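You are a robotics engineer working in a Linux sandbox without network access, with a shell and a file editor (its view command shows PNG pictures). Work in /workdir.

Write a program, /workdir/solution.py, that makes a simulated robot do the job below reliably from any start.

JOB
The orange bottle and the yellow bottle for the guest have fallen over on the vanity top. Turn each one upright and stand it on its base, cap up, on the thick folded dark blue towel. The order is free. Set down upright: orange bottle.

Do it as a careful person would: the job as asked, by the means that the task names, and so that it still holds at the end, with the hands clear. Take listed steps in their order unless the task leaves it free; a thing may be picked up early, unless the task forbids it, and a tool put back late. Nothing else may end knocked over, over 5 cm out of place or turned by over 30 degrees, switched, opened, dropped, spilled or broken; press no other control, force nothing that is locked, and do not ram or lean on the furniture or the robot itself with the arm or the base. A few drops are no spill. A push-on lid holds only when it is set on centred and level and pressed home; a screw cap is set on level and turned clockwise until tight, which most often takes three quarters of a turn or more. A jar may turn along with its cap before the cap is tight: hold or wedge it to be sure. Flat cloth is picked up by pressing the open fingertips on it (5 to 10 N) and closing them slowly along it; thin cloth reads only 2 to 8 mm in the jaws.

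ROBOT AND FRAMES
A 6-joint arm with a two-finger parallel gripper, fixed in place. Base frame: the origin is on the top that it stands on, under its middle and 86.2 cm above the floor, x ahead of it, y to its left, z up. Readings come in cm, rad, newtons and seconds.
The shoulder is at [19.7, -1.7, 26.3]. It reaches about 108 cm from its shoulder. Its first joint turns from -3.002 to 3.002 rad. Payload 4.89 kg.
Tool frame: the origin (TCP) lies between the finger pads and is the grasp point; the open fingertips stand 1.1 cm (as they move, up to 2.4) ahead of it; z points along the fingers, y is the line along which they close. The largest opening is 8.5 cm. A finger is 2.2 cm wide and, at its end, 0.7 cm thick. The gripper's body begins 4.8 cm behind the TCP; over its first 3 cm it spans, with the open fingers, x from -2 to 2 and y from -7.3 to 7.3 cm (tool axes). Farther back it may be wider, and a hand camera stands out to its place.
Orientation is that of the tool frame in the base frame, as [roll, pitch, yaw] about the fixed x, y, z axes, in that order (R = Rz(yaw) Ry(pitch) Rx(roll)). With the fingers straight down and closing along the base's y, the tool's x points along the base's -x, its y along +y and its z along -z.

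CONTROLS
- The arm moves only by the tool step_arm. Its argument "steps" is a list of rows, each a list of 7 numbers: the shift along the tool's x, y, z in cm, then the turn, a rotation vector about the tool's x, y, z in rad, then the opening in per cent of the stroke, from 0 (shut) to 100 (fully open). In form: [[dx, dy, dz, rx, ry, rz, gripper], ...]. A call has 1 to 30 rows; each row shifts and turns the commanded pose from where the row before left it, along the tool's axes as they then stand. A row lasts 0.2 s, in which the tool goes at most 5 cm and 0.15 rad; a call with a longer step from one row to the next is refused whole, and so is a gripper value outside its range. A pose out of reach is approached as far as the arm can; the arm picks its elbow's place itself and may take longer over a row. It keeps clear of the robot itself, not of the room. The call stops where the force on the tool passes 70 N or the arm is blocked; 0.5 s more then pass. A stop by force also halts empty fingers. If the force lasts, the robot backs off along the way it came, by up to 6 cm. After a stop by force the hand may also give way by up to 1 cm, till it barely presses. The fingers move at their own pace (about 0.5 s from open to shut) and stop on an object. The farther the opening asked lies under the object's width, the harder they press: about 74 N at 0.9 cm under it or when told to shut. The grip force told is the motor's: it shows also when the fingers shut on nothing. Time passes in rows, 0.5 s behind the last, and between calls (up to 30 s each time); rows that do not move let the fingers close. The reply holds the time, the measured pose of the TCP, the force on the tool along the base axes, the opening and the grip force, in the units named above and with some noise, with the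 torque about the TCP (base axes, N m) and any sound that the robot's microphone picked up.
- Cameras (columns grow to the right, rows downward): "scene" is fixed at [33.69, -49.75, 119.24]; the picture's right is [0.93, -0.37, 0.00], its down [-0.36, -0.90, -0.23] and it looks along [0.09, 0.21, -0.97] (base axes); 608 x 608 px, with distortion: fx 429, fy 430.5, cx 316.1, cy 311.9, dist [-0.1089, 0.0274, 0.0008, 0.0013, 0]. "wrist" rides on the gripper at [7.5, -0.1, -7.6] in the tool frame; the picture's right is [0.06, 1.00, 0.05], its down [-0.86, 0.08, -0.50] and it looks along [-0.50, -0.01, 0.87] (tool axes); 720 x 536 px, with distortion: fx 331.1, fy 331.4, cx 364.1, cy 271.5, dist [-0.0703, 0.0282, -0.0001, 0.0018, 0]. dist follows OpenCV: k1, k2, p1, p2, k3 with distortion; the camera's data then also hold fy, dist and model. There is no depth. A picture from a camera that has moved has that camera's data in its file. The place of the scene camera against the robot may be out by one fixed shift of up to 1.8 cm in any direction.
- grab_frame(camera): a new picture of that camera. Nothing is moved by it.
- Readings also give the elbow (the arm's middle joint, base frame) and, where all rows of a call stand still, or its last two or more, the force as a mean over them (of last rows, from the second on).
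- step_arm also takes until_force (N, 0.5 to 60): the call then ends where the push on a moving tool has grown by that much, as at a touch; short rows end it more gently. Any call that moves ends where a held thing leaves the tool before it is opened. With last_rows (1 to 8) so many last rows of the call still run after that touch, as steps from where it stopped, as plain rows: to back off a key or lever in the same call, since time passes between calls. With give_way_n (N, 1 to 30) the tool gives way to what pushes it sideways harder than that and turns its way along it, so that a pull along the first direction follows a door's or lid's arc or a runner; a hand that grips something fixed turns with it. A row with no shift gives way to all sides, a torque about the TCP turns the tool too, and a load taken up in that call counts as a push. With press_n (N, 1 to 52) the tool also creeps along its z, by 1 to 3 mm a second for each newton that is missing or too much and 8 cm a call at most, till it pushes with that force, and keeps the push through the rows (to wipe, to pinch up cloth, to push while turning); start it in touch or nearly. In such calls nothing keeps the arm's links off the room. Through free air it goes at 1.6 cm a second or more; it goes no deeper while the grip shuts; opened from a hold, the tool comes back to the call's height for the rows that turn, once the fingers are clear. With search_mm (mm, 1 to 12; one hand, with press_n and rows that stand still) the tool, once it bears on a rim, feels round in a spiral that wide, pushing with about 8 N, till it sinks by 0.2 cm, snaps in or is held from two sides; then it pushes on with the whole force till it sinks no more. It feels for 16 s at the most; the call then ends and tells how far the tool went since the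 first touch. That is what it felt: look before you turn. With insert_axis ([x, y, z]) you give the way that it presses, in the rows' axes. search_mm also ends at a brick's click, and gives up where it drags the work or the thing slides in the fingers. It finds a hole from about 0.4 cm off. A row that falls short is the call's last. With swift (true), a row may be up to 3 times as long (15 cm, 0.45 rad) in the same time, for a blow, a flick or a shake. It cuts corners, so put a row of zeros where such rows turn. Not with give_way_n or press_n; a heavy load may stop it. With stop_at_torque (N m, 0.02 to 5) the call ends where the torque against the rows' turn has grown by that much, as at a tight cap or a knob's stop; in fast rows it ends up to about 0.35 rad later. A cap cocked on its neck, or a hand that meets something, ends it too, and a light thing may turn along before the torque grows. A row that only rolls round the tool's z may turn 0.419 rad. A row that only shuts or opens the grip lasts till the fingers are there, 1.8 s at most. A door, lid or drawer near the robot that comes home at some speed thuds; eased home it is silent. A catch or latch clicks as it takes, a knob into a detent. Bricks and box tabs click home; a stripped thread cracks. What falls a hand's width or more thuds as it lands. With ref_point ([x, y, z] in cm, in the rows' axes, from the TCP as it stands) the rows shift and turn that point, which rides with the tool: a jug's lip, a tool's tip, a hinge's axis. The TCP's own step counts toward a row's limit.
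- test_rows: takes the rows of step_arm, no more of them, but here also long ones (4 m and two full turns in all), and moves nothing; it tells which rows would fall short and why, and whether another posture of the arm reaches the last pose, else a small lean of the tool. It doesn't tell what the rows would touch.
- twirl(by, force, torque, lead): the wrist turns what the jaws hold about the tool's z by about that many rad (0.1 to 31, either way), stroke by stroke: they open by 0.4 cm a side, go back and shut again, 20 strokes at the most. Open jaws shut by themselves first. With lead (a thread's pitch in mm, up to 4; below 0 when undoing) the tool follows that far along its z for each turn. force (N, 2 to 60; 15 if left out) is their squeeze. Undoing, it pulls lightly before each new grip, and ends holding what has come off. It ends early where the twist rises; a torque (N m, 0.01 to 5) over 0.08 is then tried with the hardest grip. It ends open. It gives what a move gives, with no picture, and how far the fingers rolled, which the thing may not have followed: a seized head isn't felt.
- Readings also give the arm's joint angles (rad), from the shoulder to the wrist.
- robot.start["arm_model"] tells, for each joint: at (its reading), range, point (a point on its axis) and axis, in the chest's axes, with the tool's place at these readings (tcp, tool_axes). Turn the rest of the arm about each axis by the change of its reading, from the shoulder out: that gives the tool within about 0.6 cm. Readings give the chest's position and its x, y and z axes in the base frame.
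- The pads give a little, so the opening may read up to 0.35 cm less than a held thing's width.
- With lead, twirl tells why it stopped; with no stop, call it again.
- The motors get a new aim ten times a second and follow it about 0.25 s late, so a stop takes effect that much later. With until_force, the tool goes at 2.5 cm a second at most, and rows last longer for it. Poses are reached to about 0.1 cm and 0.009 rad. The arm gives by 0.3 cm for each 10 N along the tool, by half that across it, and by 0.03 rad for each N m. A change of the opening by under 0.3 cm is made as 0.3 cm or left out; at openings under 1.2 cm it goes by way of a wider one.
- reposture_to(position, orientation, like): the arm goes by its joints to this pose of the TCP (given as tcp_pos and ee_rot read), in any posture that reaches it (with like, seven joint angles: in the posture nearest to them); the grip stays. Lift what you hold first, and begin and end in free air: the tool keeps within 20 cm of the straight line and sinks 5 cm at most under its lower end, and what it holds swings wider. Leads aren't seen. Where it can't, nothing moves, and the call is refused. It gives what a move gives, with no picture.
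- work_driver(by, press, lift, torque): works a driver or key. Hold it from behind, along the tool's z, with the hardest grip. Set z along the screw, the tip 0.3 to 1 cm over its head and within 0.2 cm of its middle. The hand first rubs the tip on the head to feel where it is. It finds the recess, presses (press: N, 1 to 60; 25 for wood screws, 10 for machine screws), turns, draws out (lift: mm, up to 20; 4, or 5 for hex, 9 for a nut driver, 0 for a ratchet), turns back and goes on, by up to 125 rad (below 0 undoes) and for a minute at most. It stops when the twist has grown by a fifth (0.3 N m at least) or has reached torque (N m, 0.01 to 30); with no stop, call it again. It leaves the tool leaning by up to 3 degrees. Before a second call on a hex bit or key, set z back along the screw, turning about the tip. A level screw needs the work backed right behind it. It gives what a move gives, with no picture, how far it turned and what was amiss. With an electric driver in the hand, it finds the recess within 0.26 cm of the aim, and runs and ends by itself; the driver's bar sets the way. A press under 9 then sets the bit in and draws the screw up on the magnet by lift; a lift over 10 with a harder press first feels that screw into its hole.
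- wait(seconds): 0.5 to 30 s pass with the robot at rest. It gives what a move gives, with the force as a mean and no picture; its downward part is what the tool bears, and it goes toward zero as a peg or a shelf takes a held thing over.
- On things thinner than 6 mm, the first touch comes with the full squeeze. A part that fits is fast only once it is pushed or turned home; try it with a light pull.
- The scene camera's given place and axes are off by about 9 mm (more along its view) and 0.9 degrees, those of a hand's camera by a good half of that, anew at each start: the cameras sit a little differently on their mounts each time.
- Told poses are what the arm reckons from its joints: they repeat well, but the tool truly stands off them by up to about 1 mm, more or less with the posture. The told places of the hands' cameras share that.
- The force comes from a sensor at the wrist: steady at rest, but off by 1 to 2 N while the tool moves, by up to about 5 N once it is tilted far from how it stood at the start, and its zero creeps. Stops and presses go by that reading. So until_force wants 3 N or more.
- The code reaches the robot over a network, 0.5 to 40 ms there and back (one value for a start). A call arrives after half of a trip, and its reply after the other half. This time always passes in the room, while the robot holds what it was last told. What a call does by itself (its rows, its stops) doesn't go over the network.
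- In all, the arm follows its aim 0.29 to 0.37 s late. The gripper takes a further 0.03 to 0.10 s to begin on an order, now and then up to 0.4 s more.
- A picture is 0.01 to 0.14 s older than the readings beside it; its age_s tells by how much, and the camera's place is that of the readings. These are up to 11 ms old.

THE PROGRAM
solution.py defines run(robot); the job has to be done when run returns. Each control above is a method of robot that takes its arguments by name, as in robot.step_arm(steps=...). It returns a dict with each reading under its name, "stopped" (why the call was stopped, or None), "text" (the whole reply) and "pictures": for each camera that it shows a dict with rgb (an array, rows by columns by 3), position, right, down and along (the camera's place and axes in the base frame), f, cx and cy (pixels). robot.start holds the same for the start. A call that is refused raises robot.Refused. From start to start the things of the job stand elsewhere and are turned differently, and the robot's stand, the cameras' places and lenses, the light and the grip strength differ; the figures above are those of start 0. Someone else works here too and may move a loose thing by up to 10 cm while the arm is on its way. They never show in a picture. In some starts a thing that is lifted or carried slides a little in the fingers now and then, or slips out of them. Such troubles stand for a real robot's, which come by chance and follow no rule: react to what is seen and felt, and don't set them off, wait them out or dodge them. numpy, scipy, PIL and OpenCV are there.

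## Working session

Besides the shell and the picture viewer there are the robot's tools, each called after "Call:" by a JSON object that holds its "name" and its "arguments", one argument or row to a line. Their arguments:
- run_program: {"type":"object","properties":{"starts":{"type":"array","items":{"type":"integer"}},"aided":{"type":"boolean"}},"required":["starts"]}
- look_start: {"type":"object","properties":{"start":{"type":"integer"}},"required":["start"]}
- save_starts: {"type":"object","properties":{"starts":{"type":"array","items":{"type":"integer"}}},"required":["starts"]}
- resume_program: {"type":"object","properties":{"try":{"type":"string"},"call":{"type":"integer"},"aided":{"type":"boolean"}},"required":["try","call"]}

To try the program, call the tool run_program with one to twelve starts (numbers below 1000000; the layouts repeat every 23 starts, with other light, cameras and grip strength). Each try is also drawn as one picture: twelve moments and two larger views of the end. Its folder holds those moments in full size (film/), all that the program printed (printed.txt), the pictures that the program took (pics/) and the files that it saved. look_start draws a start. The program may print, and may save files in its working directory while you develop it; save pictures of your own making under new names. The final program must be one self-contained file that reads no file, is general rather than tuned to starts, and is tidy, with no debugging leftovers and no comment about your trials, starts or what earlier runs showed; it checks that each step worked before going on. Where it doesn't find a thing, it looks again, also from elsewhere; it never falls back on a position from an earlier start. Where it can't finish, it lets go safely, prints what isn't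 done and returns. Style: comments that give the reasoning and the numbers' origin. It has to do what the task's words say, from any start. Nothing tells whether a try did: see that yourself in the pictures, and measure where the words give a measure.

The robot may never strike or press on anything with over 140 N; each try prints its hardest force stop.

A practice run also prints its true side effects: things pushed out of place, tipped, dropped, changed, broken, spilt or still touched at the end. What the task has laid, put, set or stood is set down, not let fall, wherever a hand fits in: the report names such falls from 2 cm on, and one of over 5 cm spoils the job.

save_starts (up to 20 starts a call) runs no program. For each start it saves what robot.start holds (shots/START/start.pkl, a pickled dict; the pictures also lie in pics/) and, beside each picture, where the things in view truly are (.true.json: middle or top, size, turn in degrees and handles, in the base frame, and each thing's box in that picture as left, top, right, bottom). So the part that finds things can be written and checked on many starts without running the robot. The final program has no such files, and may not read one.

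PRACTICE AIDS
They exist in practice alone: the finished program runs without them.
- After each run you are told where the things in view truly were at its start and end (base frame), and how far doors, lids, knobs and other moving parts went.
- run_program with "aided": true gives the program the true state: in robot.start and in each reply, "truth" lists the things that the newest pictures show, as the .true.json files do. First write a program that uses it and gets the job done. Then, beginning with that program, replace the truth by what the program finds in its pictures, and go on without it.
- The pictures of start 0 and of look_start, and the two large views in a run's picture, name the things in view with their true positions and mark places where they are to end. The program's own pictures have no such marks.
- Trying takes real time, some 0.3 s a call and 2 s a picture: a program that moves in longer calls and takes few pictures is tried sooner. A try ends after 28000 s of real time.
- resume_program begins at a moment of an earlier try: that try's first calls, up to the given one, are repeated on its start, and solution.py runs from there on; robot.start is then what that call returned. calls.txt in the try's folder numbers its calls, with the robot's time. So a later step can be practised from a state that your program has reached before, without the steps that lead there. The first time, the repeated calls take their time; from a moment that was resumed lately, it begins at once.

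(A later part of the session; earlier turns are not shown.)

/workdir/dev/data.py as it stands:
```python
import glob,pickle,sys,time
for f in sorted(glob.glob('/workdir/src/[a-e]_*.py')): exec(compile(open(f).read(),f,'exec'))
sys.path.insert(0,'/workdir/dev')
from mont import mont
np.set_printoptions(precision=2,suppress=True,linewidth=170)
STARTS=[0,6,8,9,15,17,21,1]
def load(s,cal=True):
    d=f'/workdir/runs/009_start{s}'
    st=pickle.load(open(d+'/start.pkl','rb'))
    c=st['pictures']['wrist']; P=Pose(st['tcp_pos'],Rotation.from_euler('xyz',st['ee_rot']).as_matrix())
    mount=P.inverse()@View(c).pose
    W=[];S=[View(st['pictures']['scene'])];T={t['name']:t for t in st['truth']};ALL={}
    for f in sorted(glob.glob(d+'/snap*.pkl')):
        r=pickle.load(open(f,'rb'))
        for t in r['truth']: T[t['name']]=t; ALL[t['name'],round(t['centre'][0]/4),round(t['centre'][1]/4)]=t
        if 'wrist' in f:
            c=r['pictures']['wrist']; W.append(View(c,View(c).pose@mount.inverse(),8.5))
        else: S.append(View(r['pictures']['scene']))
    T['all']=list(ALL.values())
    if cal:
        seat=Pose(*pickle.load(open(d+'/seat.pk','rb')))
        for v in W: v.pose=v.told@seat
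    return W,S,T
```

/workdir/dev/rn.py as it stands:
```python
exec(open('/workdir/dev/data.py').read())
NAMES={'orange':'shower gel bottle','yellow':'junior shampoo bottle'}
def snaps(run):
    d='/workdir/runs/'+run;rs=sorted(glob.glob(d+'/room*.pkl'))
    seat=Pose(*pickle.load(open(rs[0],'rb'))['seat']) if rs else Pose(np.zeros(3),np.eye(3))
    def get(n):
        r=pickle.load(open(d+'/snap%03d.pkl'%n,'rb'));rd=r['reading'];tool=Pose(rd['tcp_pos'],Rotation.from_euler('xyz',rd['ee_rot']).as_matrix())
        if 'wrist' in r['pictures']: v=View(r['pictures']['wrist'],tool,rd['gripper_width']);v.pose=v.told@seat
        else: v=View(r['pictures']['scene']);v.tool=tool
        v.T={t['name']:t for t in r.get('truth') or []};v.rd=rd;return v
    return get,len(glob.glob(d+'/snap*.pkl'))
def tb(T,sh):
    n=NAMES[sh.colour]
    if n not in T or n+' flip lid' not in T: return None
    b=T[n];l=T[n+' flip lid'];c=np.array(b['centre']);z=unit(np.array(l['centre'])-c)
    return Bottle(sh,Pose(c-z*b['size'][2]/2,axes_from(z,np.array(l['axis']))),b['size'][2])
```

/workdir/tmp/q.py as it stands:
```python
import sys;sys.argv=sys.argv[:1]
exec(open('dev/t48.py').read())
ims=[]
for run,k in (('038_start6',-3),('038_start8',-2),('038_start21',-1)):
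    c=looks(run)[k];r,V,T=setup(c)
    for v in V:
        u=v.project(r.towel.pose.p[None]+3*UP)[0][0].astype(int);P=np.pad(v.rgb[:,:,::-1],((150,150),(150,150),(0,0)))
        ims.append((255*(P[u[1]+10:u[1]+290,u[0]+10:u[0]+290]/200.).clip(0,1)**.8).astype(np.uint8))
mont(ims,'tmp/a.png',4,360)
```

```bash
cd /workdir && cat src/d_room.py src/f_arm.py
```

```text
# -------------------------------------------------------------------- room

def find_vanity(scene):
    """The vanity's frame (origin on the front edge, y toward the mirror) and the side to which its top runs on.

    The front edge is a long straight step in brightness that has the robot just
    behind it, white top on that side, and plain darker floor on the other.
    """
    grey = np.log(np.maximum(scene.balanced().min(2), 0.1))
    slopes = [cv2.Sobel(cv2.blur(grey, (3, 3)), cv2.CV_32F, 1 - k, k, scale=1 / 8) * scene.clear for k in (0, 1)]
    white = ((grey > -0.45) & scene.clear).view(np.uint8)
    plain = ((cv2.dilate(np.hypot(*slopes), np.ones((15, 15))) < 0.06) & (grey < -0.2) & scene.clear).view(np.uint8)
    offsets = np.arange(-35, 0, 0.25)
    lines = grid_of(np.arange(20, 115, 1.5), offsets, [0])[:, :, 0]  # nearer than 20, the robot hides the edge
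    strip = grid_of(np.arange(30, 105, 3), np.arange(2, 35, 3), [0]).reshape(-1, 3)
    best = -1, None, None
    for angle, side in itertools.product(np.arange(0, 360, 0.5) * DEG, (1, -1)):
        frame = Pose(level(HUB), turn(UP * angle))
        uv, _ = scene.project(frame.apply(lines * [side, 1, 1]))
        along = side * unit(uv[-1] - uv[0])
        gx, gy = (scene.sample(slope, uv) for slope in slopes)
        rise, askew = gx * along[:, 1] - gy * along[:, 0], np.abs(gx * along[:, 0] + gy * along[:, 1])
        hits = ndimage.minimum_filter1d(np.clip(rise - 6 * askew, 0, 0.02), 2, axis=0).sum(0)
        frame = frame.shifted(frame.R[:, 1] * offsets[hits.argmax()])
        behind, before = (scene.project(frame.apply(strip * [side, way, 1]))[0] for way in (1, -1))
        floor = (scene.sample(plain, before).sum() + 5) / (scene.sample(scene.clear.view(np.uint8), before).sum() + 10)
        score = hits.max() * scene.sample(white, behind).mean() * (0.3 + floor)
        if score > best[0]:
            best = score, frame, side
    return best[1:]


class Towel:
    """The folded towel: pose (origin in the middle of its top, x along it), half sizes and its blue's saturation."""

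    THICKNESS = 5.5  # as measured by touch; a bottle sinks in by about half of that

    def __init__(self, pose, half, blue):
        self.pose, self.half, self.blue = pose, np.asarray(half), blue

    def inside(self, points):
        """How far these points are inside the towel's rim, seen from above."""
        return (self.half - np.abs(self.pose.inverse().apply(points)[..., :2])).min(-1)

    def covers(self, other):
        """Whether another outline lies within this one, but for the tips of its corners."""
        points = other.pose.apply(grid_of(*np.outer(other.half, np.linspace(-1, 1, 11)), [0]).reshape(-1, 3))
        return (self.inside(points) > -1.5).mean() > 0.85


def from_above(views, cells, measure):
    """What measure(view) shows at these cells, going mostly by the views from right above them."""
    total, weight = np.zeros(cells.shape[:2]), np.full(cells.shape[:2], 1e-30)
    for view in views:
        uv, depth = view.project(cells)
        steep = view.shows(uv, depth) * unit(view.pose.p - cells)[..., 2] ** 20
        total += steep * view.sample(measure(view), uv)
        weight += steep
    return (total / weight).astype(np.float32)


def find_towel(views, cells):
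    """The towel among these 0.5 cm cells at half its height, or None: the only broad patch of deep blue.

    The brush is narrow, and the face cloth is paler and cut up by white stripes.
    """
    blue = from_above(views, cells, View.blueness)
    broad = cv2.erode(cv2.blur(blue, (5, 5)), cv2.getStructuringElement(cv2.MORPH_ELLIPSE, (15, 15)), borderValue=0)
    core = np.unravel_index(broad.argmax(), broad.shape)
    if broad[core] < 0.4:
        return None
    patches, _ = ndimage.label(ndimage.binary_opening(blue > 0.8 * broad[core], np.ones((7, 7))))
    towel = cells[patches == patches[core]]
    middle, size, angle = cv2.minAreaRect(towel[:, :2].astype(np.float32))
    if size[0] < size[1]:
        size, angle = size[::-1], angle + 90
    if not (14 < size[0] < 31 and 12 < size[1] < 22):  # it measures about 24 by 17, less what the robot's plate hides
        return None
    top = Pose([*middle, towel[0, 2] + Towel.THICKNESS / 2], turn(UP * angle * DEG))
    return Towel(top, np.array(size) / 2, broad[core])


def hand_balls(camera, width):
    """Balls (x, y, z, radius) that fill the hand and its camera, in the tool frame: fingers, palm, the rest."""
    inner, tip = width / 2, finger_tip(width)
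    balls = [(x, sign * (inner + 0.45), tip - back, 0.5)
             for x in (-0.6, 0.6) for sign in (1, -1) for back in (0.45, 2.2)]
    balls += [(0, sign * (inner + 1.3), tip - 4.8, 1.4) for sign in (1, -1)]
    balls += [(0, y * (4.3 + width / 8.5), -6.6, 2.1) for y in (-1, -0.5, 0, 0.5, 1)]
    balls += [(0, 0, z, 4.0) for z in (-10.3, -14.0)]
    balls += [(-4.4, y, z, 1.5) for y in (-0.8, 0.8) for z in (-9.6, -11.6)]  # the cable box
    body = camera.backed(2.2).p
    return np.array(balls + [(*body, 2.2), (5.2, 0, body[2] - 0.5, 1.8)])


FINGER_BALLS, PALM_BALLS = 10, 5


def placed(poses, balls):
    """Balls given in a frame, as they stand at each of these poses of that frame."""
    centres = poses.apply(balls[:, :3])
    return np.concatenate([centres, np.broadcast_to(balls[:, 3:], centres[..., :1].shape)], axis=-1)


def arm_balls(q):
    """Balls that fill the arm at rows of joint angles: shoulder and upper arm, elbow and forearm, wrist."""
    side, elbow, cuff, wrist, R = skeleton(q)
    knuckle = cuff + WRIST_SIDE * side

    def chain(a, b, count, radius):
        centres = np.linspace(a, b, count, axis=1)
        return np.concatenate([centres, np.full_like(centres[..., :1], radius)], axis=2)

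    upper = [chain(HUB + 0 * side, HUB + 14.5 * side, 3, 6.3), chain(HUB + 13.8 * side, elbow + 13.8 * side, 8, 5.3)]
    fore = [chain(elbow + 14.5 * side, elbow + 2 * side, 3, 6.3), chain(elbow, cuff, 9, 4.0)]
    hand = [chain(cuff - side, knuckle, 4, 4.4), chain(knuckle - 0.25 * (wrist - knuckle), wrist, 4, 4.4),
            chain(wrist - 2.5 * R[:, :, 2], wrist + 7 * R[:, :, 2], 3, 4.4)]
    return [np.concatenate(part, axis=1) for part in (upper, fore, hand)]


def ball_gaps(a, b):
    """For each row, the smallest gap between two sets of balls."""
    square = (a[..., :3] ** 2).sum(-1)[..., None] + (b[..., :3] ** 2).sum(-1)[..., None, :]
    square = square - 2 * a[..., :3] @ np.swapaxes(b[..., :3], -1, -2)
    return (np.sqrt(np.maximum(square, 0)) - a[..., 3, None] - b[..., None, :, 3]).min((-1, -2))


def box_gaps(balls, low, high):
    """For each row, the smallest gap between a set of balls and a box."""
    beyond = np.maximum(np.subtract(low, balls[..., :3]), balls[..., :3] - high)
    return (np.linalg.norm(np.maximum(beyond, 0), axis=-1) + np.minimum(beyond.max(-1), 0) - balls[..., 3]).min(-1)


def tightness(gap, wanted):
    """0 with the wanted gap, 1 at a touch, and steeply more for an overlap."""
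    return np.maximum(1 - gap / wanted, 0) ** 2 + 8 * np.maximum(-gap, 0)


class Room:
    """What is known of the vanity and the things on it."""

    MIRROR = 55.0  # the mirror cabinet begins no nearer than this behind the front edge
    # The robot's own stand, as boxes measured in pictures: the plate, which reaches out over the top,
    # the pole on it with the berth that the arm gives it, and the arm's foot.
    STAND = [((-12.5, -21.3, 7), (15.3, 14, 10)), ((-12, -21, 7), (-4, -13.4, 150)), ((0, -6, 7), (12, 6, 22))]

    def __init__(self, scene, camera):
        self.vanity, self.side = find_vanity(scene)
        self.camera = camera
        self.table = 0.0
        self.towel = None
        self.bottles = {}
        self.points = np.zeros((0, 3))
        self.dents = []  # where the first bottle has been stood on the towel
        self.field = None  # for each 1 cm cell, the distance to the nearest thing
        self.bare = np.zeros((0, 4))  # places on the bare top, each with its distance to the nearest thing or edge

    def at(self, points):
        """Places given as: along the top away from the robot, behind the front edge, above the base."""
        return self.vanity.apply(np.asarray(points, float) * [self.side, 1, 1])

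    def local(self, points):
        return self.vanity.inverse().apply(points) * [self.side, 1, 1]

    def on_top(self, bottle):
        """Whether a bottle stands or lies on the hard top."""
        return bottle.middle[2] - self.table < (0.5 if bottle.lean < 45 * DEG else 0.2) * bottle.length + 1.2

    def sights_of(self, bottle, views):
        """The views nearest to a bottle, less what the other bottle hides of it."""
        def distance(thing, view):
            return np.linalg.norm(level(thing.middle - view.pose.p))

        return [view.without([other for other in self.bottles.values()
                              if other.shape is not bottle.shape and distance(other, view) < distance(bottle, view)])
                for view in nearest_views(views, bottle.middle, 4)]

    def take_in(self, points):
        """Part a survey's surface points into the top and what stands on it."""
        low = points[np.abs(points[:, 2]) < 2.5, 2]
        if len(low):
            self.table = np.percentile(low, 25)  # the rest are on the face cloth and the cords
        points = points[(points[:, 2] > self.table + 2) & (self.stand_gaps(np.insert(points, 3, 0, 1)[:, None]) > 1.5)]
        self.points = points[cKDTree(points).query_ball_point(points, 2.5, return_length=True) > 100]  # not stray matches

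    def map(self):
        """Take the surface points that are neither towel nor bottle for the tops of things to keep clear of."""
        points = self.points
        if self.towel:
            points = points[(self.towel.inside(points) < -2) | (points[:, 2] > self.towel.pose.p[2] + 2.5)]
        for bottle in self.bottles.values():
            balls = placed(bottle.pose, bottle.balls())
            points = points[(cdist(points, balls[:, :3]) - balls[:, 3]).min(1) > 2.5]
        self.points = points
        self.corner, shape = np.array([-20, -10, 0]), (160, 80, 45)
        cells = np.round(self.local(points) - self.corner).astype(int)
        cells = cells[((cells >= 0) & (cells < shape)).all(1)]
        self.tops = np.full(shape[:2], -1)
        np.maximum.at(self.tops, tuple(cells[:, :2].T), cells[:, 2])
        self.field = ndimage.distance_transform_edt(np.arange(shape[2]) > self.tops[..., None])

    def map_bare(self, views, cells):
        """Note which of these 0.5 cm cells on the top are bare, or will be once a bottle is lifted off them."""
        bare = from_above(views, cells, View.whiteness) > 0.6
        hidden = np.zeros_like(bare)
        for bottle in self.bottles.values():
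            balls = placed(bottle.pose, bottle.balls())
            if self.on_top(bottle):
                hidden |= (np.linalg.norm(cells[..., None, :2] - balls[:, :2], axis=-1) - balls[:, 3]).min(-1) < 2
        # Under a bottle and in its shadow, the top is taken to be as it is next to that.
        bare = bare[tuple(ndimage.distance_transform_edt(hidden, return_indices=True)[1])]
        bare &= self.local(cells)[..., 1] > 2
        free = 0.5 * ndimage.distance_transform_edt(np.pad(bare, 1))[1:-1, 1:-1]
        spots = np.dstack([cells, free])[::4, ::4].reshape(-1, 4)
        elsewhere = cdist(self.bare[:, :3], spots[:, :3]).min(1) > 2
        self.bare = np.concatenate([self.bare[elsewhere], spots[spots[:, 3] > 4]])

    def within_bare(self, points):
        """How far these points are inside the bare top, seen from above."""
        return (self.bare[:, 3] - cdist(points[:, :2], self.bare[:, :2])).max(1, initial=-np.inf)

    def stand_gaps(self, balls):
        return np.min([box_gaps(balls, *box) for box in self.STAND], axis=0)

    def thing_gaps(self, balls):
        if self.field is None:  # unseen so far: anything may stand there, up to the height of a spray bottle
            return (balls[..., 2] - balls[..., 3]).min(-1) - 28
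        cells = np.moveaxis(self.local(balls[..., :3]) - self.corner, -1, 0)
        return (ndimage.map_coordinates(self.field, cells, order=1, cval=20) - balls[..., 3]).min(-1)

    def crowding(self, q, width, bottle=None, hold=None):
        """How tight it is for the arm at rows of joint angles.

        The hand may touch the given bottle. With hold (the tool's pose in the bottle's frame) it carries it.
        """
        tools = poses_at(q)
        upper, fore, wrist = arm_balls(q)
        hand = placed(tools, hand_balls(self.camera, width))
        ends = hand
        if hold is not None:
            ends = np.concatenate([hand, placed(tools @ hold.inverse(), bottle.balls())], axis=1)
        moving = np.concatenate([ends, wrist, fore], axis=1)
        solid = np.concatenate([ends[:, FINGER_BALLS:], wrist], axis=1)
        local, radii = self.local(moving[..., :3]), moving[..., 3]
        gaps = [(self.thing_gaps(moving), 4.0),
                ((solid[..., 2] - solid[..., 3]).min(1) - self.table, 2.5),
                ((self.MIRROR - local[..., 1] - radii).min(1) + 2, 4.0),
                ((local[..., 0] - radii).min(1) + 22, 4.0),  # a side wall may stand right behind the robot
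                (self.stand_gaps(moving), 2.0),
                (ball_gaps(np.concatenate([ends, wrist], axis=1), upper), 3.0),
                (ball_gaps(ends, fore), 1.5)]
        for other in self.bottles.values():
            if bottle is None or other.shape is not bottle.shape:
                whole = np.concatenate([moving, upper], axis=1)
                gaps.append((ball_gaps(whole, placed(other.pose, other.balls())) - 0.5, 3.5))
        if self.towel:
            parts = np.concatenate([self.towel.pose.inverse().apply(moving[..., :3]), moving[..., 3:]], axis=2)
            gaps.append((box_gaps(parts, [*-self.towel.half, -20], [*self.towel.half, 0]), 5.5))
        return sum(tightness(*gap) for gap in gaps)


# --------------------------------------------------------------------- arm

class Trouble(Exception):
    """A step did not work out; the job goes on from a new look."""


class NoWay(Trouble):
    """The arm cannot make a move as things stand."""


class Slid(Trouble):
    """The robot stopped because the bottle moved in the fingers, which still hold it."""


def rows_along(poses, opening):
    """The rows of step_arm that lead from each of these poses to the next."""
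    steps = poses[:-1].inverse() @ poses[1:]
    return np.column_stack([steps.p, turn_vector(steps.R), np.full(len(steps), opening)]).tolist()


def paced(path, pace):
    """Poses along a path, at most pace cm (and a like turn of tool and joints) apart, closer at both ends."""
    steps = path[:-1].inverse() @ path[1:]
    turns = turn_vector(steps.R)
    joints = np.nan_to_num(np.abs(np.diff(joints_for(path), axis=0)).max(1))
    sizes = np.max([np.linalg.norm(steps.p, axis=1), 34 * np.linalg.norm(turns, axis=1), 25 * joints], axis=0)
    gone = np.concatenate([[0], np.cumsum(sizes + 1e-9)]) / pace
    rows = np.ones(int(np.ceil(gone[-1])))
    if pace > 1:
        rows = np.concatenate([[0.3, 0.65], rows[1:], [0.65, 0.3]])
    at = np.interp(np.concatenate([[0], np.cumsum(rows)]) / rows.sum() * gone[-1], gone, np.arange(len(gone)))
    k = np.minimum(at.astype(int), len(steps) - 1)
    part = (at - k)[:, None]
    return path[k] @ Pose(part * steps.p[k], turn(part * turns[k]))


class Arm:
    """The robot's controls, in poses and centimetres."""

    def __init__(self, robot):
        self.robot = robot
        self.reading = robot.start
        self.opening = 100.0  # per cent, as last asked
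        self.seat = Pose(np.zeros(3), np.eye(3))
        self.told_camera = self.pose.inverse() @ self.look().told

    @property
    def pose(self):
        return Pose(self.reading["tcp_pos"], Rotation.from_euler("xyz", self.reading["ee_rot"]).as_matrix())

    @property
    def width(self):
        return self.reading["gripper_width"]

    def look(self):
        view = View(self.robot.grab_frame(camera="wrist")["pictures"]["wrist"], self.pose, self.width)
        view.pose = view.told @ self.seat
        return view

    def overview(self):
        """The scene camera's view, less the arm itself."""
        q = np.delete(self.reading["joint angles"], 2)  # the third of the seven readings is no joint of this arm
        view = View(self.robot.grab_frame(camera="scene")["pictures"]["scene"])
        return view.without_balls(np.concatenate(arm_balls(q[None]), axis=1)[0])

    def rest(self, seconds=0.5):
        """Stand still; gives the mean upward force on the tool."""
        self.reading = self.robot.wait(seconds=seconds)
        return self.reading["mean force"][2]

    def grip(self, width):
        self.opening = float(np.clip(100 * width / OPEN, 0, 100))
        self.reading = self.robot.step_arm(steps=[[0, 0, 0, 0, 0, 0, self.opening]] * 3)

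    def can_follow(self, poses):
        """Whether the robot itself expects to reach these poses, one after the other."""
        poses = poses[np.unique(np.linspace(0, len(poses) - 1, 28).round().astype(int))]
        try:
            reply = self.robot.test_rows(steps=rows_along(Pose.join([self.pose, poses]), self.opening))
        except self.robot.Refused:
            return False
        return "row" not in str(reply.get("would fall short"))

    def follow(self, path, pace, **guard):
        """Go along a path at pace cm a row; gives why the robot stopped, if it did."""
        rows = rows_along(paced(path, pace), self.opening)
        for k in range(0, len(rows), 30):
            try:
                self.reading = self.robot.step_arm(steps=rows[k:k + 30], **guard)
            except self.robot.Refused as refusal:
                return str(refusal)
            if self.reading["stopped"]:
                return self.reading["stopped"]
        return None
```

```bash
cd /workdir && cat dev/hook.py; cat dev/e.sh dev/f.sh dev/g.sh; ls runs 2>/dev/null | tail -12; ls
```

```text
# ======================= DEV HOOK =======================
import pickle, time, traceback, functools
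_LOG=open('log.txt','w'); _T={}; _N=[0]; _S={'t':0,'calls':0}
np.set_printoptions(precision=2,suppress=True,linewidth=200)
def log(*a):
    _LOG.write('%6.1f '%_S['t']+' '.join('%.2f'%x if isinstance(x,(float,np.floating)) else str(x) for x in a)+'\n');_LOG.flush()
def _true(shape):
    name='shower gel bottle' if shape.colour=='orange' else 'junior shampoo bottle'
    if name not in _T or name+' flip lid' not in _T: return None
    b=_T[name];l=_T[name+' flip lid'];c=np.array(b['centre']);z=unit(np.array(l['centre'])-c)
    if b['_n']!=l['_n']: return None
    return Bottle(shape,Pose(c-z*b['size'][2]/2,axes_from(z,np.array(l['axis']))),b['size'][2])
def _f(v,d=1): return '('+','.join('%.*f'%(d,x) for x in v)+')'
def _bd(b):
    if b is None: return 'None'
    s='%s%s lean %.1f L %.1f'%(b.shape.colour[0],_f(b.middle,0),b.lean/DEG,b.length);t=_true(b.shape);R=b.pose.R
    if t: s+=' | err%s ax%s yaw%.0f true%s L %.1f'%(_f((b.middle-t.middle)@R),_f(((b.axis-t.axis)@R)[:2]/DEG),np.degrees(np.arctan((t.pose.R[:,0]@R[:,1])/(t.pose.R[:,0]@R[:,0]))),_f((t.axis@axes_from(UP,R[:,0]+1e-6))[:2]/DEG) if t.lean<.5 else '%.0f'%(t.lean/DEG),t.length)
    else:
        t=_T.get('shower gel bottle' if b.shape.colour=='orange' else 'junior shampoo bottle')
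        if t: s+=' | err%s truetilt %s'%(_f((b.middle-t['centre'])@R),t.get('tilt'))
    return s
def _hd(hold,b): return 'tilt%.1f h%.3f s%.2f cam%+.0f'%(np.degrees(np.arcsin(-hold.R[2,2])),hold.p[2]/b.length,-hold.p[:2]@unit(hold.R[:2,2]),np.sign(hold.R[2,0]))
class _Robot:
    def __init__(s,r): s.r=r;s.start=r.start;s.Refused=r.Refused;s.last=r.start
    def __getattr__(s,name):
        def f(**kw):
            r=getattr(s.r,name)(**kw);_S['calls']+=1
            if 't' in r: _S['t']=r['t']
            if 'tcp_pos' in r: s.last=r
            for t in r.get('truth') or []: _T[t['name']]=dict(t,_n=_S['calls'])
            if name=='grab_frame':
                pickle.dump(dict(r,reading={k:v for k,v in s.last.items() if k not in('pictures','truth')}),open('snap%03d.pkl'%_N[0],'wb'));log('    snap',_N[0],kw['camera']);_N[0]+=1
            elif name=='test_rows': log('    test',r.get('would fall short'),'|',r['text'][:60])
            else: log('    #%d'%_S['calls'],name,len(kw.get('steps',[])),{k:v for k,v in kw.items() if k!='steps'} or '',r['tcp_pos'],'F',r.get('mean force',r['ft_force']),'w',r['gripper_width'],r['finger_force'],'q',np.array(r['joint angles'])[[0,1,3,4,5,6]],' '.join('%s%s'%(t['name'][0],t.get('tilt')) for t in r.get('truth') or [] if t['name'] in('shower gel bottle','junior shampoo bottle')),r['stopped'] or '',*[(k,r[k]) for k in r if 'sound' in k or 'hear' in k])
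            return r
        return f
def _wrap(cls,name,after):
    f=getattr(cls,name)
    def g(self,*a,**k):
        t0=time.process_time()
        try: r=f(self,*a,**k)
        except Exception as e:
            log('!!',name,repr(e));raise
        try: log(name,*['(%.0fs)'%(time.process_time()-t0)]*(time.process_time()-t0>1.5),*after(self,r,*a))
        except Exception as e: log('HOOK',name,repr(e))
        return r
    setattr(cls,name,g)
def _state(j):
    r=j.room;tw=r.towel
    pickle.dump(dict(seat=(j.arm.seat.p,j.arm.seat.R),vanity=(r.vanity.p,r.vanity.R),side=r.side,camera=(r.camera.p,r.camera.R),table=r.table,towel=tw and (tw.pose.p,tw.pose.R,tw.half,tw.blue),bottles=[(b.pose.p,b.pose.R,b.length) if b else None for b in map(r.bottles.get,(ORANGE,YELLOW))],bare=r.bare,points=r.points),open('room%03d.pkl'%_N[0],'wb'))
    return ['table',r.table,'towel',tw and _f(tw.pose.p)+_f(2*tw.half),_T.get('folded hand towel',{}).get('centre'),*['\n         '+_bd(r.bottles.get(s)) for s in SHAPES]]
_wrap(Job,'survey',lambda j,r,*a:_state(j));_wrap(Job,'look_round',lambda j,r,*a:_state(j))
_wrap(Job,'choose',lambda j,r,b,*a:['cost',r[0].cost,_hd(r[0].hold,b),'w',r[0].width,'uv',j.room.towel.pose.inverse().apply(r[1].p)[:2],'yaw',np.degrees(np.arctan2(*(j.room.towel.pose.R.T@r[1].R[:,0])[1::-1]))])
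_wrap(Job,'confirm',lambda j,r,*a:[_bd(r)])
_wrap(Job,'check_hold',lambda j,r,*a:['in_hand','slip'+_f((j.load.slip*[1,1,57.3,57.3])[:3+(abs(j.load.slip[3])>.01)]+0),_hd(j.load.hold,j.load.bottle),_bd(j.load.held_by(j.arm.pose))])
_wrap(Job,'close_on',lambda j,r,*a:[_hd(r.hold,r.bottle),_bd(r.bottle)])
for _n in('stand_on_top','stand_first','stand_second','put_down','recover','shut_lid'): _wrap(Job,_n,lambda j,r,*a:['DONE'])
_run=run
def run(robot):
    try: _run(_Robot(robot))
    except Exception: log(traceback.format_exc());print(traceback.format_exc()[-300:])
#!/bin/bash
cd /workdir; python dev/ew.py "$@" | sed -E 's/ uv \[[^]]*\]//; s/.the bottle slid too far in the fingers.\)/SLID/g; s/(\.~\S+)( \1)+/\1/g; s/.the (.)[a-z]+ bottle has slipped out of the fingers.\)/\1OUT/g; s/.the (.)[a-z]+ bottle is not where it was.\)/\1GONE/g; s/ LOOK recover OK/ R/g; s/tilt([-0-9]+)\.0 h0(\...)0 s(\S+)0 cam(.)1 w (...)./t\1 h\2 s\3 c\4 w\5/; s/stand_//g; s/\.~//g; s/ +/ /g'
#!/bin/bash
grep -v snap /workdir/runs/$1/log.txt | awk -v a=$2 -v b=$3 '$1+0>0{t=$1} t>=a && t<=b' | sed -E 's/q \[[^]]*\]//; s/ 0 \{.seconds.: ([0-9.]+)\}//; s/\{.until_force.: ([0-9]+)[0-9.]*\}/u\1/; s/step_arm/s/; s/, /,/g; s/ +/ /g' | cut -c1-${4:-170}
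#!/bin/bash
# states seen after each look_round
for r in "$@"; do echo == $r; awk '/snap/{s=$3} / look_round /{printf "%s snap%s",$1,s;getline;printf "%s",$0;getline;print}' /workdir/runs/$r/log.txt | tr -s ' '; done
047_start49
047_start50
047_start51
047_start52
051_start1032
051_start2016
051_start2024
051_start2035
051_start2038
051_start2338
051_start2343
051_start46
__pycache__
build.sh
dev
log.txt
pics
runs
shots
solution.py
src
start0
tmp
```

```bash
cd /workdir && dev/e.sh 051_start2024 051_start2338 051_start1032 051_start2016 | cut -c1-2600
```

```text
== 051_start2024 
 35.9 1.99 t-10 h.42 s0.8 c+ w7.8 (0.2,-0.3,-6.4) on_top OK 
 105.0 1.62 t0 h.42 s0.0 c+ w7.8 (0.1,0,-2.2,-0.7) LEFT !!132.1 yOUT R 
 152.7 1.64 t-10 h.42 s0.0 c- w7.8 !!168.9 yGONE R 
 191.8 2.08 t40 h.42 s0.8 c- w7.8 . (1.2,-0,0.8) on_top OK 
 251.3 0.21 t20 h.48 s0.8 c+ w4.1 (-0.5,-2.4,5.6,-1.4) !!286.1 SLID R 
 310.4 0.21 t20 h.48 s0.8 c+ w4.1 . (3,1.9,-5.1) !!365.2 oGONE R 
 382.7 1.15 t40 h.72 s0.0 c+ w4.5 LEFT (2.4,-3.1,4.2) !!417.8 SLID R 
 438.0 1.15 t40 h.72 s0.0 c+ w4.5 . LEFT (4.4,3.6,1.2) (5.1,4,1.3) !!489.7 'the bottle did not come down on the towel') (5.1,4,1.3) put_down OK R 
 540.0 2.93 t-10 h.42 s0.0 c- w7.8 LEFT !!591.8 yOUT R 
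 616.3 1.68 t-10 h.42 s0.0 c+ w7.8 . LEFT !!677.0 yOUT R 
 698.5 2.09 t30 h.42 s0.4 c- w7.8 . (0,0,-1.3) !!760.0 'the hand ended 1.8 cm short of its goal (not stopped)') R LOOK shut_lid OK 
 820.1 1.14 t40 h.72 s0.0 c+ w4.4 . (0.6,0.9,-0.5) LOOK first OK 
 914.2 0.17 t15 h.67 s-0.4 c+ w4.4 . . . . LOOK first OK 
 1009.1 0.58 t30 h.67 s-0.8 c+ w4.1 . . . . LOOK None second OK None None None
== 051_start2338 
 38.4 1.93 t-10 h.42 s1.2 c+ w6.6 . LEFT !!99.8 yOUT R 
 121.0 2.89 t-20 h.34 s1.2 c+ w6.6 !!151.2 "the hand ended 2.3 cm short of its goal (stopped in row 15: the fo R 
 170.7 3.00 t-30 h.34 s1.6 c+ w6.6 LEFT !!205.9 yOUT R 
 226.1 4.07 t-20 h.34 s1.6 c+ w6.6 (0,0,0,5.4) !!272.8 'as the bottle now sits in the fingers, the arm has no room to set LEFT put_down OK R 
 318.5 6.08 t-40 h.34 s0.4 c+ w6.6 . (-0,-0.1,6.6) LEFT !!373.3 yOUT R 
 392.3 0.33 t0 h.42 s0.4 c+ w6.6 . LEFT !!424.6 yOUT R 
 443.7 0.03 t0 h.42 s0.4 c- w6.6 . . . on_top OK 
 497.7 0.03 t0 h.42 s0.4 c- w6.7 . . . on_top OK 
 540.8 0.03 t0 h.42 s0.4 c- w6.6 . . . on_top OK 
 584.2 0.03 t0 h.42 s0.4 c- w6.6 . . . on_top OK 
 627.7 0.03 t0 h.42 s0.4 c- w6.6 . . . on_top OK 
 670.9 0.03 t0 h.42 s0.4 c- w6.6 . (-0.1,-0.1,-1.1) on_top OK 
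 718.0 0.03 t0 h.42 s0.4 c- w6.6 . . . on_top OK 
 760.0 0.03 t0 h.42 s0.4 c- w6.6 LEFT !!775.0 yOUT R 
 796.9 0.07 t0 h.42 s0.4 c- w6.6 . (-0,0.1,-1.8) (0,-0.2,-4.7) on_top OK 
 856.2 0.03 t0 h.42 s0.4 c- w6.7 LEFT !!870.6 yOUT R 
 893.6 0.05 t0 h.42 s0.4 c- w6.6 . . . on_top OK 
 950.1 0.03 t0 h.42 s0.4 c- w6.7 . . . on_top OK 
 994.7 0.03 t0 h.42 s0.4 c- w6.7 . . . on_top OK 
 1038.0 0.03 t0 h.42 s0.4 c- w6.7 . . . on_top OK 
 1080.8 0.03 t0 h.42 s0.4 c- w6.7 (-0,-0,-3.5) LEFT !!1100.0 yOUT R 
 1121.8 0.48 t40 h.42 s0.8 c- w6.6 . . . on_top OK 
 1181.4 0.29 t20 h.42 s0.4 c+ w3.4 !!1190.6 oGONE R 
 1215.0 0.53 t50 h.60 s0.8 c- w3.5 . . . on_top OK 
 1270.6 0.25 t20 h.67 s-0.8 c+ w3.8 (3.6,0,0.1) (4.1,-0.5,0.3) !!1352.0 'the hand ended 1.7 cm short of its goal (stopped in row 10: the ar R 
 1366.1 0.56 t30 h.67 s-0.8 c+ w3.8 . . . . LOOK first OK 
 1478.1 0.59 t30 h.67 s-0.4 c+ w3.5 . . . . LOOK second OK
== 051_start1032 
 35.1 1.46 t-10 h.42 s1.2 c+ w7.0 . !!81.9 'as the bottle now sits in the fingers, the arm has no room to set (0,-0.2,11.5,-0.6) put_down OK R 
 150.3 0.70 t-20 h.42 s0.4 c+ w7.0 (-0,0.3,-0.7,-1) on_top OK 
 209.8 0.26 t-10 h.42 s0.4 c+ w7.0 (0,0.3,0,-0.8) (0.1,-0.1,-0.1,-1) on_top OK 
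 254.7 0.17 t-10 h.42 s0.4 c+ w7.0 LEFT !!270.0 yOUT R 
 292.5 0.22 t-10 h.42 s0.4 c+ w7.0 (0,0,0.5,-0.9) on_top OK 
 343.1 0.22 t-10 h.42 s0.4 c+ w7.0 . (0,0,-1.4) (0.3,-0.2,-0.8,-0.6) on_top OK 
 386.0 0.15 t-10 h.42 s0.4 c+ w7.0 . . . on_top OK 
 429.9 0.12 t-10 h.42 s0.4 c+ w7.0 LEFT !!445.5 yOUT R 
 467.4 0.23 t-10 h.42 s0.4 c+ w7.0 . . . on_top OK 
 517.9 0.23 t-10 h.42 s0.4 c+ w7.0 LEFT !!533.8 yOUT R 
 555.8 0.24 t-10 h.42 s0.4 c+ w7.1 !!571.4 "the hand ended 2.9 cm short of its goal (stopped in row 13: the fo R 
 592.4 0.31 t-20 h.42 s0.4 c+ w7.0 . . . on_top OK 
 644.3 0.20 t-10 h.42 s0.4 c+ w7.0 LEFT !!659.6 yOUT R 
 681.6 0.30 t-20 h.42 s0.4 c+ w7.1 LEFT !!702.9 yOUT R 
 724.8 0.24 t-10 h.42 s0.4 c+ w7.1 LEFT !!745.2 yOUT R 
 766.9 0.30 t-20 h.42 s0.4 c+ w7.1 . LEFT !!792.2 yOUT R 
 814.5 0.27 t-10 h.42 s0.4 c+ w7.0 (0,0,0.5,-1.3) (0.3,0.3,2.1,-1.4) on_top OK 
 863.2 1.66 t30 h.42 s1.6 c+ w7.0 LEFT !!880.9 yOUT R 
 904.1 0.24 t-10 h.42 s0.4 c- w7.0 LEFT !!928.3 yOUT R 
 953.1 0.23 t-10 h.42 s0.4 c+ w7.1 . . (0,0,2.8,-1) on_top OK 
 1002.6 0.26 t-20 h.42 s0.4 c+ w7.0 . . . on_top OK 
 1045.1 0.32 t-10 h.42 s0.4 c- w7.0 . . (0.1,-0.5,-2,-0.7) on_top OK 
 1096.6 0.38 t-10 h.42 s0.4 c- w7.0 . . . on_top OK 
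 1140.7 0.36 t-10 h.42 s0.4 c- w7.0 LEFT !!1155.8 yOUT R 
 1179.3 0.42 t-10 h.42 s0.4 c- w7.0 . . . on_top OK 
 1229.7 0.18 t-20 h.42 s0.4 c+ w7.0 . . . on_top OK 
 1277.3 0.23 t-20 h.42 s0.4 c+ w7.0 . . (0.2,0.2,-1.8,-1) on_top OK 
 1322.7 0.20 t-20 h.42 s0.4 c+ w7.0 . . . on_top OK 
 1365.7 0.19 t-20 h.42 s0.4 c+ w7.0 (0.2,0.3,-0.9,-1.3) on_top OK 
 1408.8 0.22 t-20 h.42 s0.4 c+ w7.0 . (0.1,0,-1.8,-0.7) on_top OK 
 1452.2 0.17 t-20 h.42 s0.4 c+ w7.0 . . . on_top OK 
 1496.3 0.16 t-20 h.42 s0.4 c+ w7.0 . . . on_top OK 
 1539.5 0.15 t-20 h.42 s0.4 c+ w7.0 (0.1,0.3,-0.6,-1.2) on_top OK 
 1583.3 0.16 t-20 h.42 s0.4 c+ w7.0 . . . on_top OK 
 1627.0 0.14 t-20 h.42 s0.4 c+ w7.0 . LEFT !!1646.8 yOUT R 
 1668.1 0.22 t-10 h.42 s0.4 c- w7.0 . . . on_top OK 
 1718.9 0.20 t-10 h.42 s0.4 c- w7.0 . . . on_top OK 
 1763.3 0.35 t-10 h.42 s0.4 c- w7.0 . . . on_top OK 
 1807.0 0.36 t-10 h.42 s0.4 c- w7.0 . . . on_top OK 
 1851.1 0.36 t-10 h.42 s0.4 c- w7.0 . . . on_top OK
== 051_start2016 
 35.1 0.88 t10 h.42 s0.8 c+ w6.7 . . . on_top OK 
 118.4 0.10 t0 h.42 s0.4 c- w6.7 . . . on_top OK 
 168.2 0.03 t0 h.42 s0.4 c+ w6.7 . . . on_top OK 
 221.1 0.04 t0 h.42 s0.4 c- w6.7 . . . on_top OK 
 271.1 0.01 t0 h.42 s0.0 c+ w6.7 . (0.2,0.1,3.4) (0.1,-0.4,5.8) on_top OK 
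 325.1 0.04 t0 h.42 s0.4 c+ w6.7 . . . on_top OK 
 368.9 0.04 t0 h.42 s0.4 c+ w6.6 . . LEFT !!395.3 yOUT R 
 417.8 0.03 t0 h.42 s0.4 c- w6.6 LEFT !!441.8 yOUT R 
 464.0 0.03 t0 h.42 s0.4 c+ w6.6 . . . on_top OK 
 515.6 0.03 t0 h.42 s0.4 c+ w6.6 (0.1,0.2,-0.3) on_top OK 
 559.1 0.03 t0 h.42 s0.4 c+ w6.6 (-0,-0.6,5.7) LEFT !!590.8 yOUT R 
 613.0 0.06 t0 h.42 s0.4 c+ w6.6 . . . on_top OK 
 664.8 0.03 t0 h.42 s0.4 c+ w6.6 . LEFT !!685.0 yOUT R 
 707.6 0.57 t40 h.48 s0.8 c+ w6.6 (0.1,0,0.7) (0.1,-0,3.3) on_top OK 
 766.8 0.03 t20 h.42 s0.4 c+ w3.4 . . . on_top OK 
 823.9 1.05 t40 h.67 s0.0 c+ w3.8 . (0.5,0.7,-0) LOOK first OK 
 913.6 0.55 t30 h.67 s-0.8 c+ w3.5 (0.7,1.1,0) !!930.7 'as the bottle now sits in the fingers, the arm has no room to set (0.7,1.1,0) LEFT put_down OK R 
 968.0 0.30 t-10 h.42 s0.8 c- w5.7 LEFT !!1002.9 oOUT R 
 1024.5 0.31 t-10 h.42 s0.8 c- w5.7 . (-0.2,0.1,2.3) on_top OK 
 1093.2 0.45 t10 h.42 s0.4 c+ w5.7 . . . on_top OK LOOK shut_lid OK 
 1187.1 0.57 t30 h.67 s-0.8 c+ w3.6 . (0.2,0.7,-0) LOOK second OK 
 1276.4 0.23 t30 h.42 s0.4 c+ w6.6 . (0.4,-0,-1.1) on_top OK 
 1335.5 0.66 t30 h.67 s-0.4 c+ w3.5 . (0.1,0.7,-0) LOOK first OK 
 1456.5 0.24 t20 h.67 s-0.8 c+ w3.8 . . . (-0.1,0.3,-0.1) LOOK second OK
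```

```bash
cd /workdir && cat dev/t62.py; cat dev/t21.py; cat /tmp/q.py; ls runs/051_start2024 | grep -v snap | head -40
```

```text
exec(open('dev/t21.py').read().split("if __name__")[0])
import json
def case(n):
    r=getroom('047_start46',0)
    if n!='46':
        T={t['name']:t for t in json.load(open('shots/%s/pics/000_scene.true.json'%n))['things']}
        Y=tb(T,YELLOW)
        if Y is None: print(n,'no lid');return None,None
        r.bottles[YELLOW]=Y
    r.points=r.points[r.stand_gaps(np.insert(r.points,3,0,1)[:,None])>1.5];r.map()
    return r,r.bottles[YELLOW]
for n in sys.argv[1:]:
    if 'start' in n: r=getroom(n,0);Y=r.bottles.get(YELLOW)
    else: r,Y=case(n)
    if Y is None: continue
    t0=time.time()
    print(n,Y.middle,round(Y.lean/DEG),round(Y.length,1),'axis',Y.axis,'out',way_out(r,Y))
    for kind in (0,1):
        if kind and Y.lean<.8: continue
        P=plans_for_laying(r,Y) if kind else plans_for_top(r,Y,grips_for(r,Y))
        for c,g,st in P[:1]:
            R=route(r,g.take.shifted(g.lift),arrival(st@g.hold),g.width,Y,g.hold);print('   ',['top','lay'][kind],'%.2f'%c,gd(g,Y),'roll %.0f'%(np.arcsin(g.take.R[2,1])/DEG),joints_for(g.take)[0],R and '%.2f'%R[0],'%.0fs'%(time.time()-t0))
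exec(open('dev/rn.py').read())
def getroom(run,k=0):
    d=pickle.load(open(sorted(glob.glob('runs/%s/room*.pkl'%run))[k],'rb'))
    if d['towel'] is None: return getroom(run,k+1)
    r=Room.__new__(Room);r.vanity=Pose(*d['vanity']);r.side=d['side'];r.camera=Pose(*d['camera']);r.table=d['table'];r.dents=[];t=d['towel'];r.towel=Towel(Pose(*t[:2]),*t[2:])
    r.bottles={sh:Bottle(sh,Pose(*b[:2]),b[2]) for sh,b in zip((ORANGE,YELLOW),d['bottles']) if b}
    if 'P' in d: r.take_in(d['P'])
    else: r.points=d['points']
    r.map()
    if 'bare' in d: r.bare=d['bare']
    else:
        get,_=snaps(run);r.bare=np.zeros((0,4));r.map_bare([get(n) for n in range(2,12)],r.at(grid_of(np.arange(-8,122,.5),np.arange(-6,55,.5),[r.table]))[:,:,0])
    return r
def gd(g,b): return 'c%.2f tilt%.0f h%.2f s%.1f cam%+.0f w%.1f'%(g.cost,np.degrees(np.arcsin(-g.hold.R[2,2])),g.hold.p[2]/b.length,-g.hold.p[:2]@unit(g.hold.R[:2,2]),np.sign(g.hold.R[2,0]),g.width)+' pg%.1f'%palm_gaps(b,g.hold)
if __name__=='__main__':
  for run in sys.argv[1:]:
    r=getroom(run);O,Y=r.bottles[ORANGE],r.bottles[YELLOW];t0=time.time();print(run,len(r.bare))
    def show(n,pl,b):
        global t0
        c,g,st=pl[0];print('  ',n,'%.2f'%c,gd(g,b),'uv',r.towel.pose.inverse().apply(st.p)[:2].round(1),*(lambda R:['route',R and '%.2f tight %d'%(R[2].max(),(R[2]>.3).sum())])(route(r,g.take.shifted(g.lift),arrival(st@g.hold),g.width,b,g.hold)));t0=time.time();r.bottles[b.shape]=b.at(st);return b.at(st)
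    O=show('top',plans_for_top(r,O,grips_for(r,O)),O)
    Y=show('1st',plans_for_first(r,Y,O),Y)
    show('2nd',plans_for_second(r,O,Y),O)
exec(open('dev/t21.py').read().split("if __name__")[0])
ims=[]
for run,k in(('051_start2016',1),('051_start1032',1),('051_start2024',1),('051_start2338',0)):
    r=getroom(run,k);Y=r.bottles[YELLOW]
    sp,c=bare_spots(r,Y);print(run,Y.middle,[(*s[:2].round().tolist(),round(float(x),1)) for s,x in zip(sp,c)])
    P=plans_for_top(r,Y,grips_for(r,Y))
    for c,g,st in P[:2]:
        R=route(r,g.take.shifted(g.lift),arrival(st@g.hold),g.width,Y,g.hold);print('   plan %.2f'%c,gd(g,Y),st.p,'stand %.2f'%stand_costs(r,Y,g,st)[0],R and '%.2f'%R[0])
    im=np.full((80*4,130*4,3),255,np.uint8);px=lambda p:(((r.local(p)[...,:2]+[20,10])*4).astype(int))
    T=np.kron(r.tops.T[:,:130],np.ones((4,4)));im[T>0]=np.stack([200-6*T[T>0]]*3,1).clip(0,255)
    for s in r.bare: cv2.circle(im,px(s[:3]),int(s[3]/2.5),(0,160,0),-1)
    for b in r.bottles.values():
        for q in placed(b.pose,b.balls()): cv2.circle(im,px(q[:3]),int(q[3]*4),(0,120,255) if b.shape is ORANGE else (0,220,220),-1)
    cv2.polylines(im,[px(r.towel.pose.apply(np.array([[1,1,0],[1,-1,0],[-1,-1,0],[-1,1,0]])*[*r.towel.half,0]))],True,(255,0,0),2);ims.append(im)
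mont(ims,'tmp/a.png',2,520)
calls.txt
film
film.png
log.txt
pics
printed.txt
room012.pkl
room026.pkl
room031.pkl
room044.pkl
room054.pkl
room061.pkl
room075.pkl
room081.pkl
room088.pkl
room097.pkl
room102.pkl
room114.pkl
room126.pkl
room138.pkl
room148.pkl
room158.pkl
room168.pkl
solution.py
```

```bash
cd /workdir && python /tmp/q.py; cat runs/051_start2024/printed.txt | tail -5; cat runs/051_start2338/printed.txt | tail -5; cat dev/rn.py
```

```text
051_start2016 [ 31.82 -31.11   1.9 ] [(32.0, -30.0, 0.0), (36.0, -26.0, 0.1), (26.0, -32.0, 0.2), (38.0, -32.0, 0.4), (20.0, -34.0, 0.6), (34.0, -20.0, 0.6), (28.0, -26.0, 0.7), (46.0, 4.0, 0.9)]
   plan 1.86 c0.57 tilt40 h0.48 s0.8 cam+1 w6.6 pg1.7 [ 34.17 -20.01  -0.01] stand 0.61 0.79
   plan 1.97 c0.13 tilt40 h0.42 s0.8 cam-1 w6.6 pg1.7 [ 34.17 -20.01  -0.01] stand 1.16 0.33
051_start1032 [51.94  3.63  1.88] [(57.0, -4.0, 0.1), (61.0, -0.0, 0.6), (30.0, -30.0, 0.7), (61.0, -8.0, 0.7), (34.0, -26.0, 0.8), (39.0, -1.0, 0.9), (61.0, 6.0, 0.9), (94.0, -2.0, 1.0)]
   plan 3.13 c2.49 tilt30 h0.48 s0.8 cam+1 w7.1 pg2.4 [57.22 -4.38 -0.09] stand 0.20 0.54
   plan 3.16 c2.59 tilt40 h0.48 s0.4 cam-1 w7.1 pg1.2 [57.22 -4.38 -0.09] stand 0.03 0.96
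051_start2024 [ 46.27 -27.48   2.15] [(49.0, -28.0, 0.0), (43.0, -30.0, 0.1), (48.0, -22.0, 0.1), (37.0, -32.0, 0.2), (53.0, -32.0, 0.2), (31.0, -32.0, 0.2), (47.0, -34.0, 0.5), (55.0, -26.0, 0.5)]
   plan 4.10 c3.01 tilt45 h0.54 s0.8 cam-1 w7.8 pg1.2 [ 48.45 -21.62   0.04] stand 0.81 2.16
   plan 4.11 c3.13 tilt50 h0.48 s1.6 cam-1 w7.8 pg1.8 [ 48.45 -21.62   0.04] stand 0.70 2.06
051_start2338 [  6.47 -20.37  12.01] [(36.0, -24.0, 0.6), (23.0, -31.0, 0.6), (52.0, -8.0, 0.9), (30.0, -25.0, 1.0), (39.0, -30.0, 1.1), (48.0, -4.0, 1.2), (17.0, -31.0, 1.2), (44.0, 2.0, 1.2)]
   plan 14.30 c2.00 tilt0 h0.34 s1.6 cam+1 w6.7 pg4.5 [43.98  1.66  0.2 ] stand 10.50 2.18
   plan 19.80 c2.00 tilt0 h0.34 s1.6 cam+1 w6.7 pg4.5 [43.98  1.66  0.2 ] stand 10.74 2.23
Not done: the yellow bottle was not seen to stand on the towel (it or the towel was not found).
exec(open('/workdir/dev/data.py').read())
NAMES={'orange':'shower gel bottle','yellow':'junior shampoo bottle'}
def snaps(run):
    d='/workdir/runs/'+run;rs=sorted(glob.glob(d+'/room*.pkl'))
    seat=Pose(*pickle.load(open(rs[0],'rb'))['seat']) if rs else Pose(np.zeros(3),np.eye(3))
    def get(n):
        r=pickle.load(open(d+'/snap%03d.pkl'%n,'rb'));rd=r['reading'];tool=Pose(rd['tcp_pos'],Rotation.from_euler('xyz',rd['ee_rot']).as_matrix())
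        if 'wrist' in r['pictures']: v=View(r['pictures']['wrist'],tool,rd['gripper_width']);v.pose=v.told@seat
        else: v=View(r['pictures']['scene']);v.tool=tool
        v.T={t['name']:t for t in r.get('truth') or []};v.rd=rd;return v
    return get,len(glob.glob(d+'/snap*.pkl'))
def tb(T,sh):
    n=NAMES[sh.colour]
    if n not in T or n+' flip lid' not in T: return None
    b=T[n];l=T[n+' flip lid'];c=np.array(b['centre']);z=unit(np.array(l['centre'])-c)
    return Bottle(sh,Pose(c-z*b['size'][2]/2,axes_from(z,np.array(l['axis']))),b['size'][2])
```

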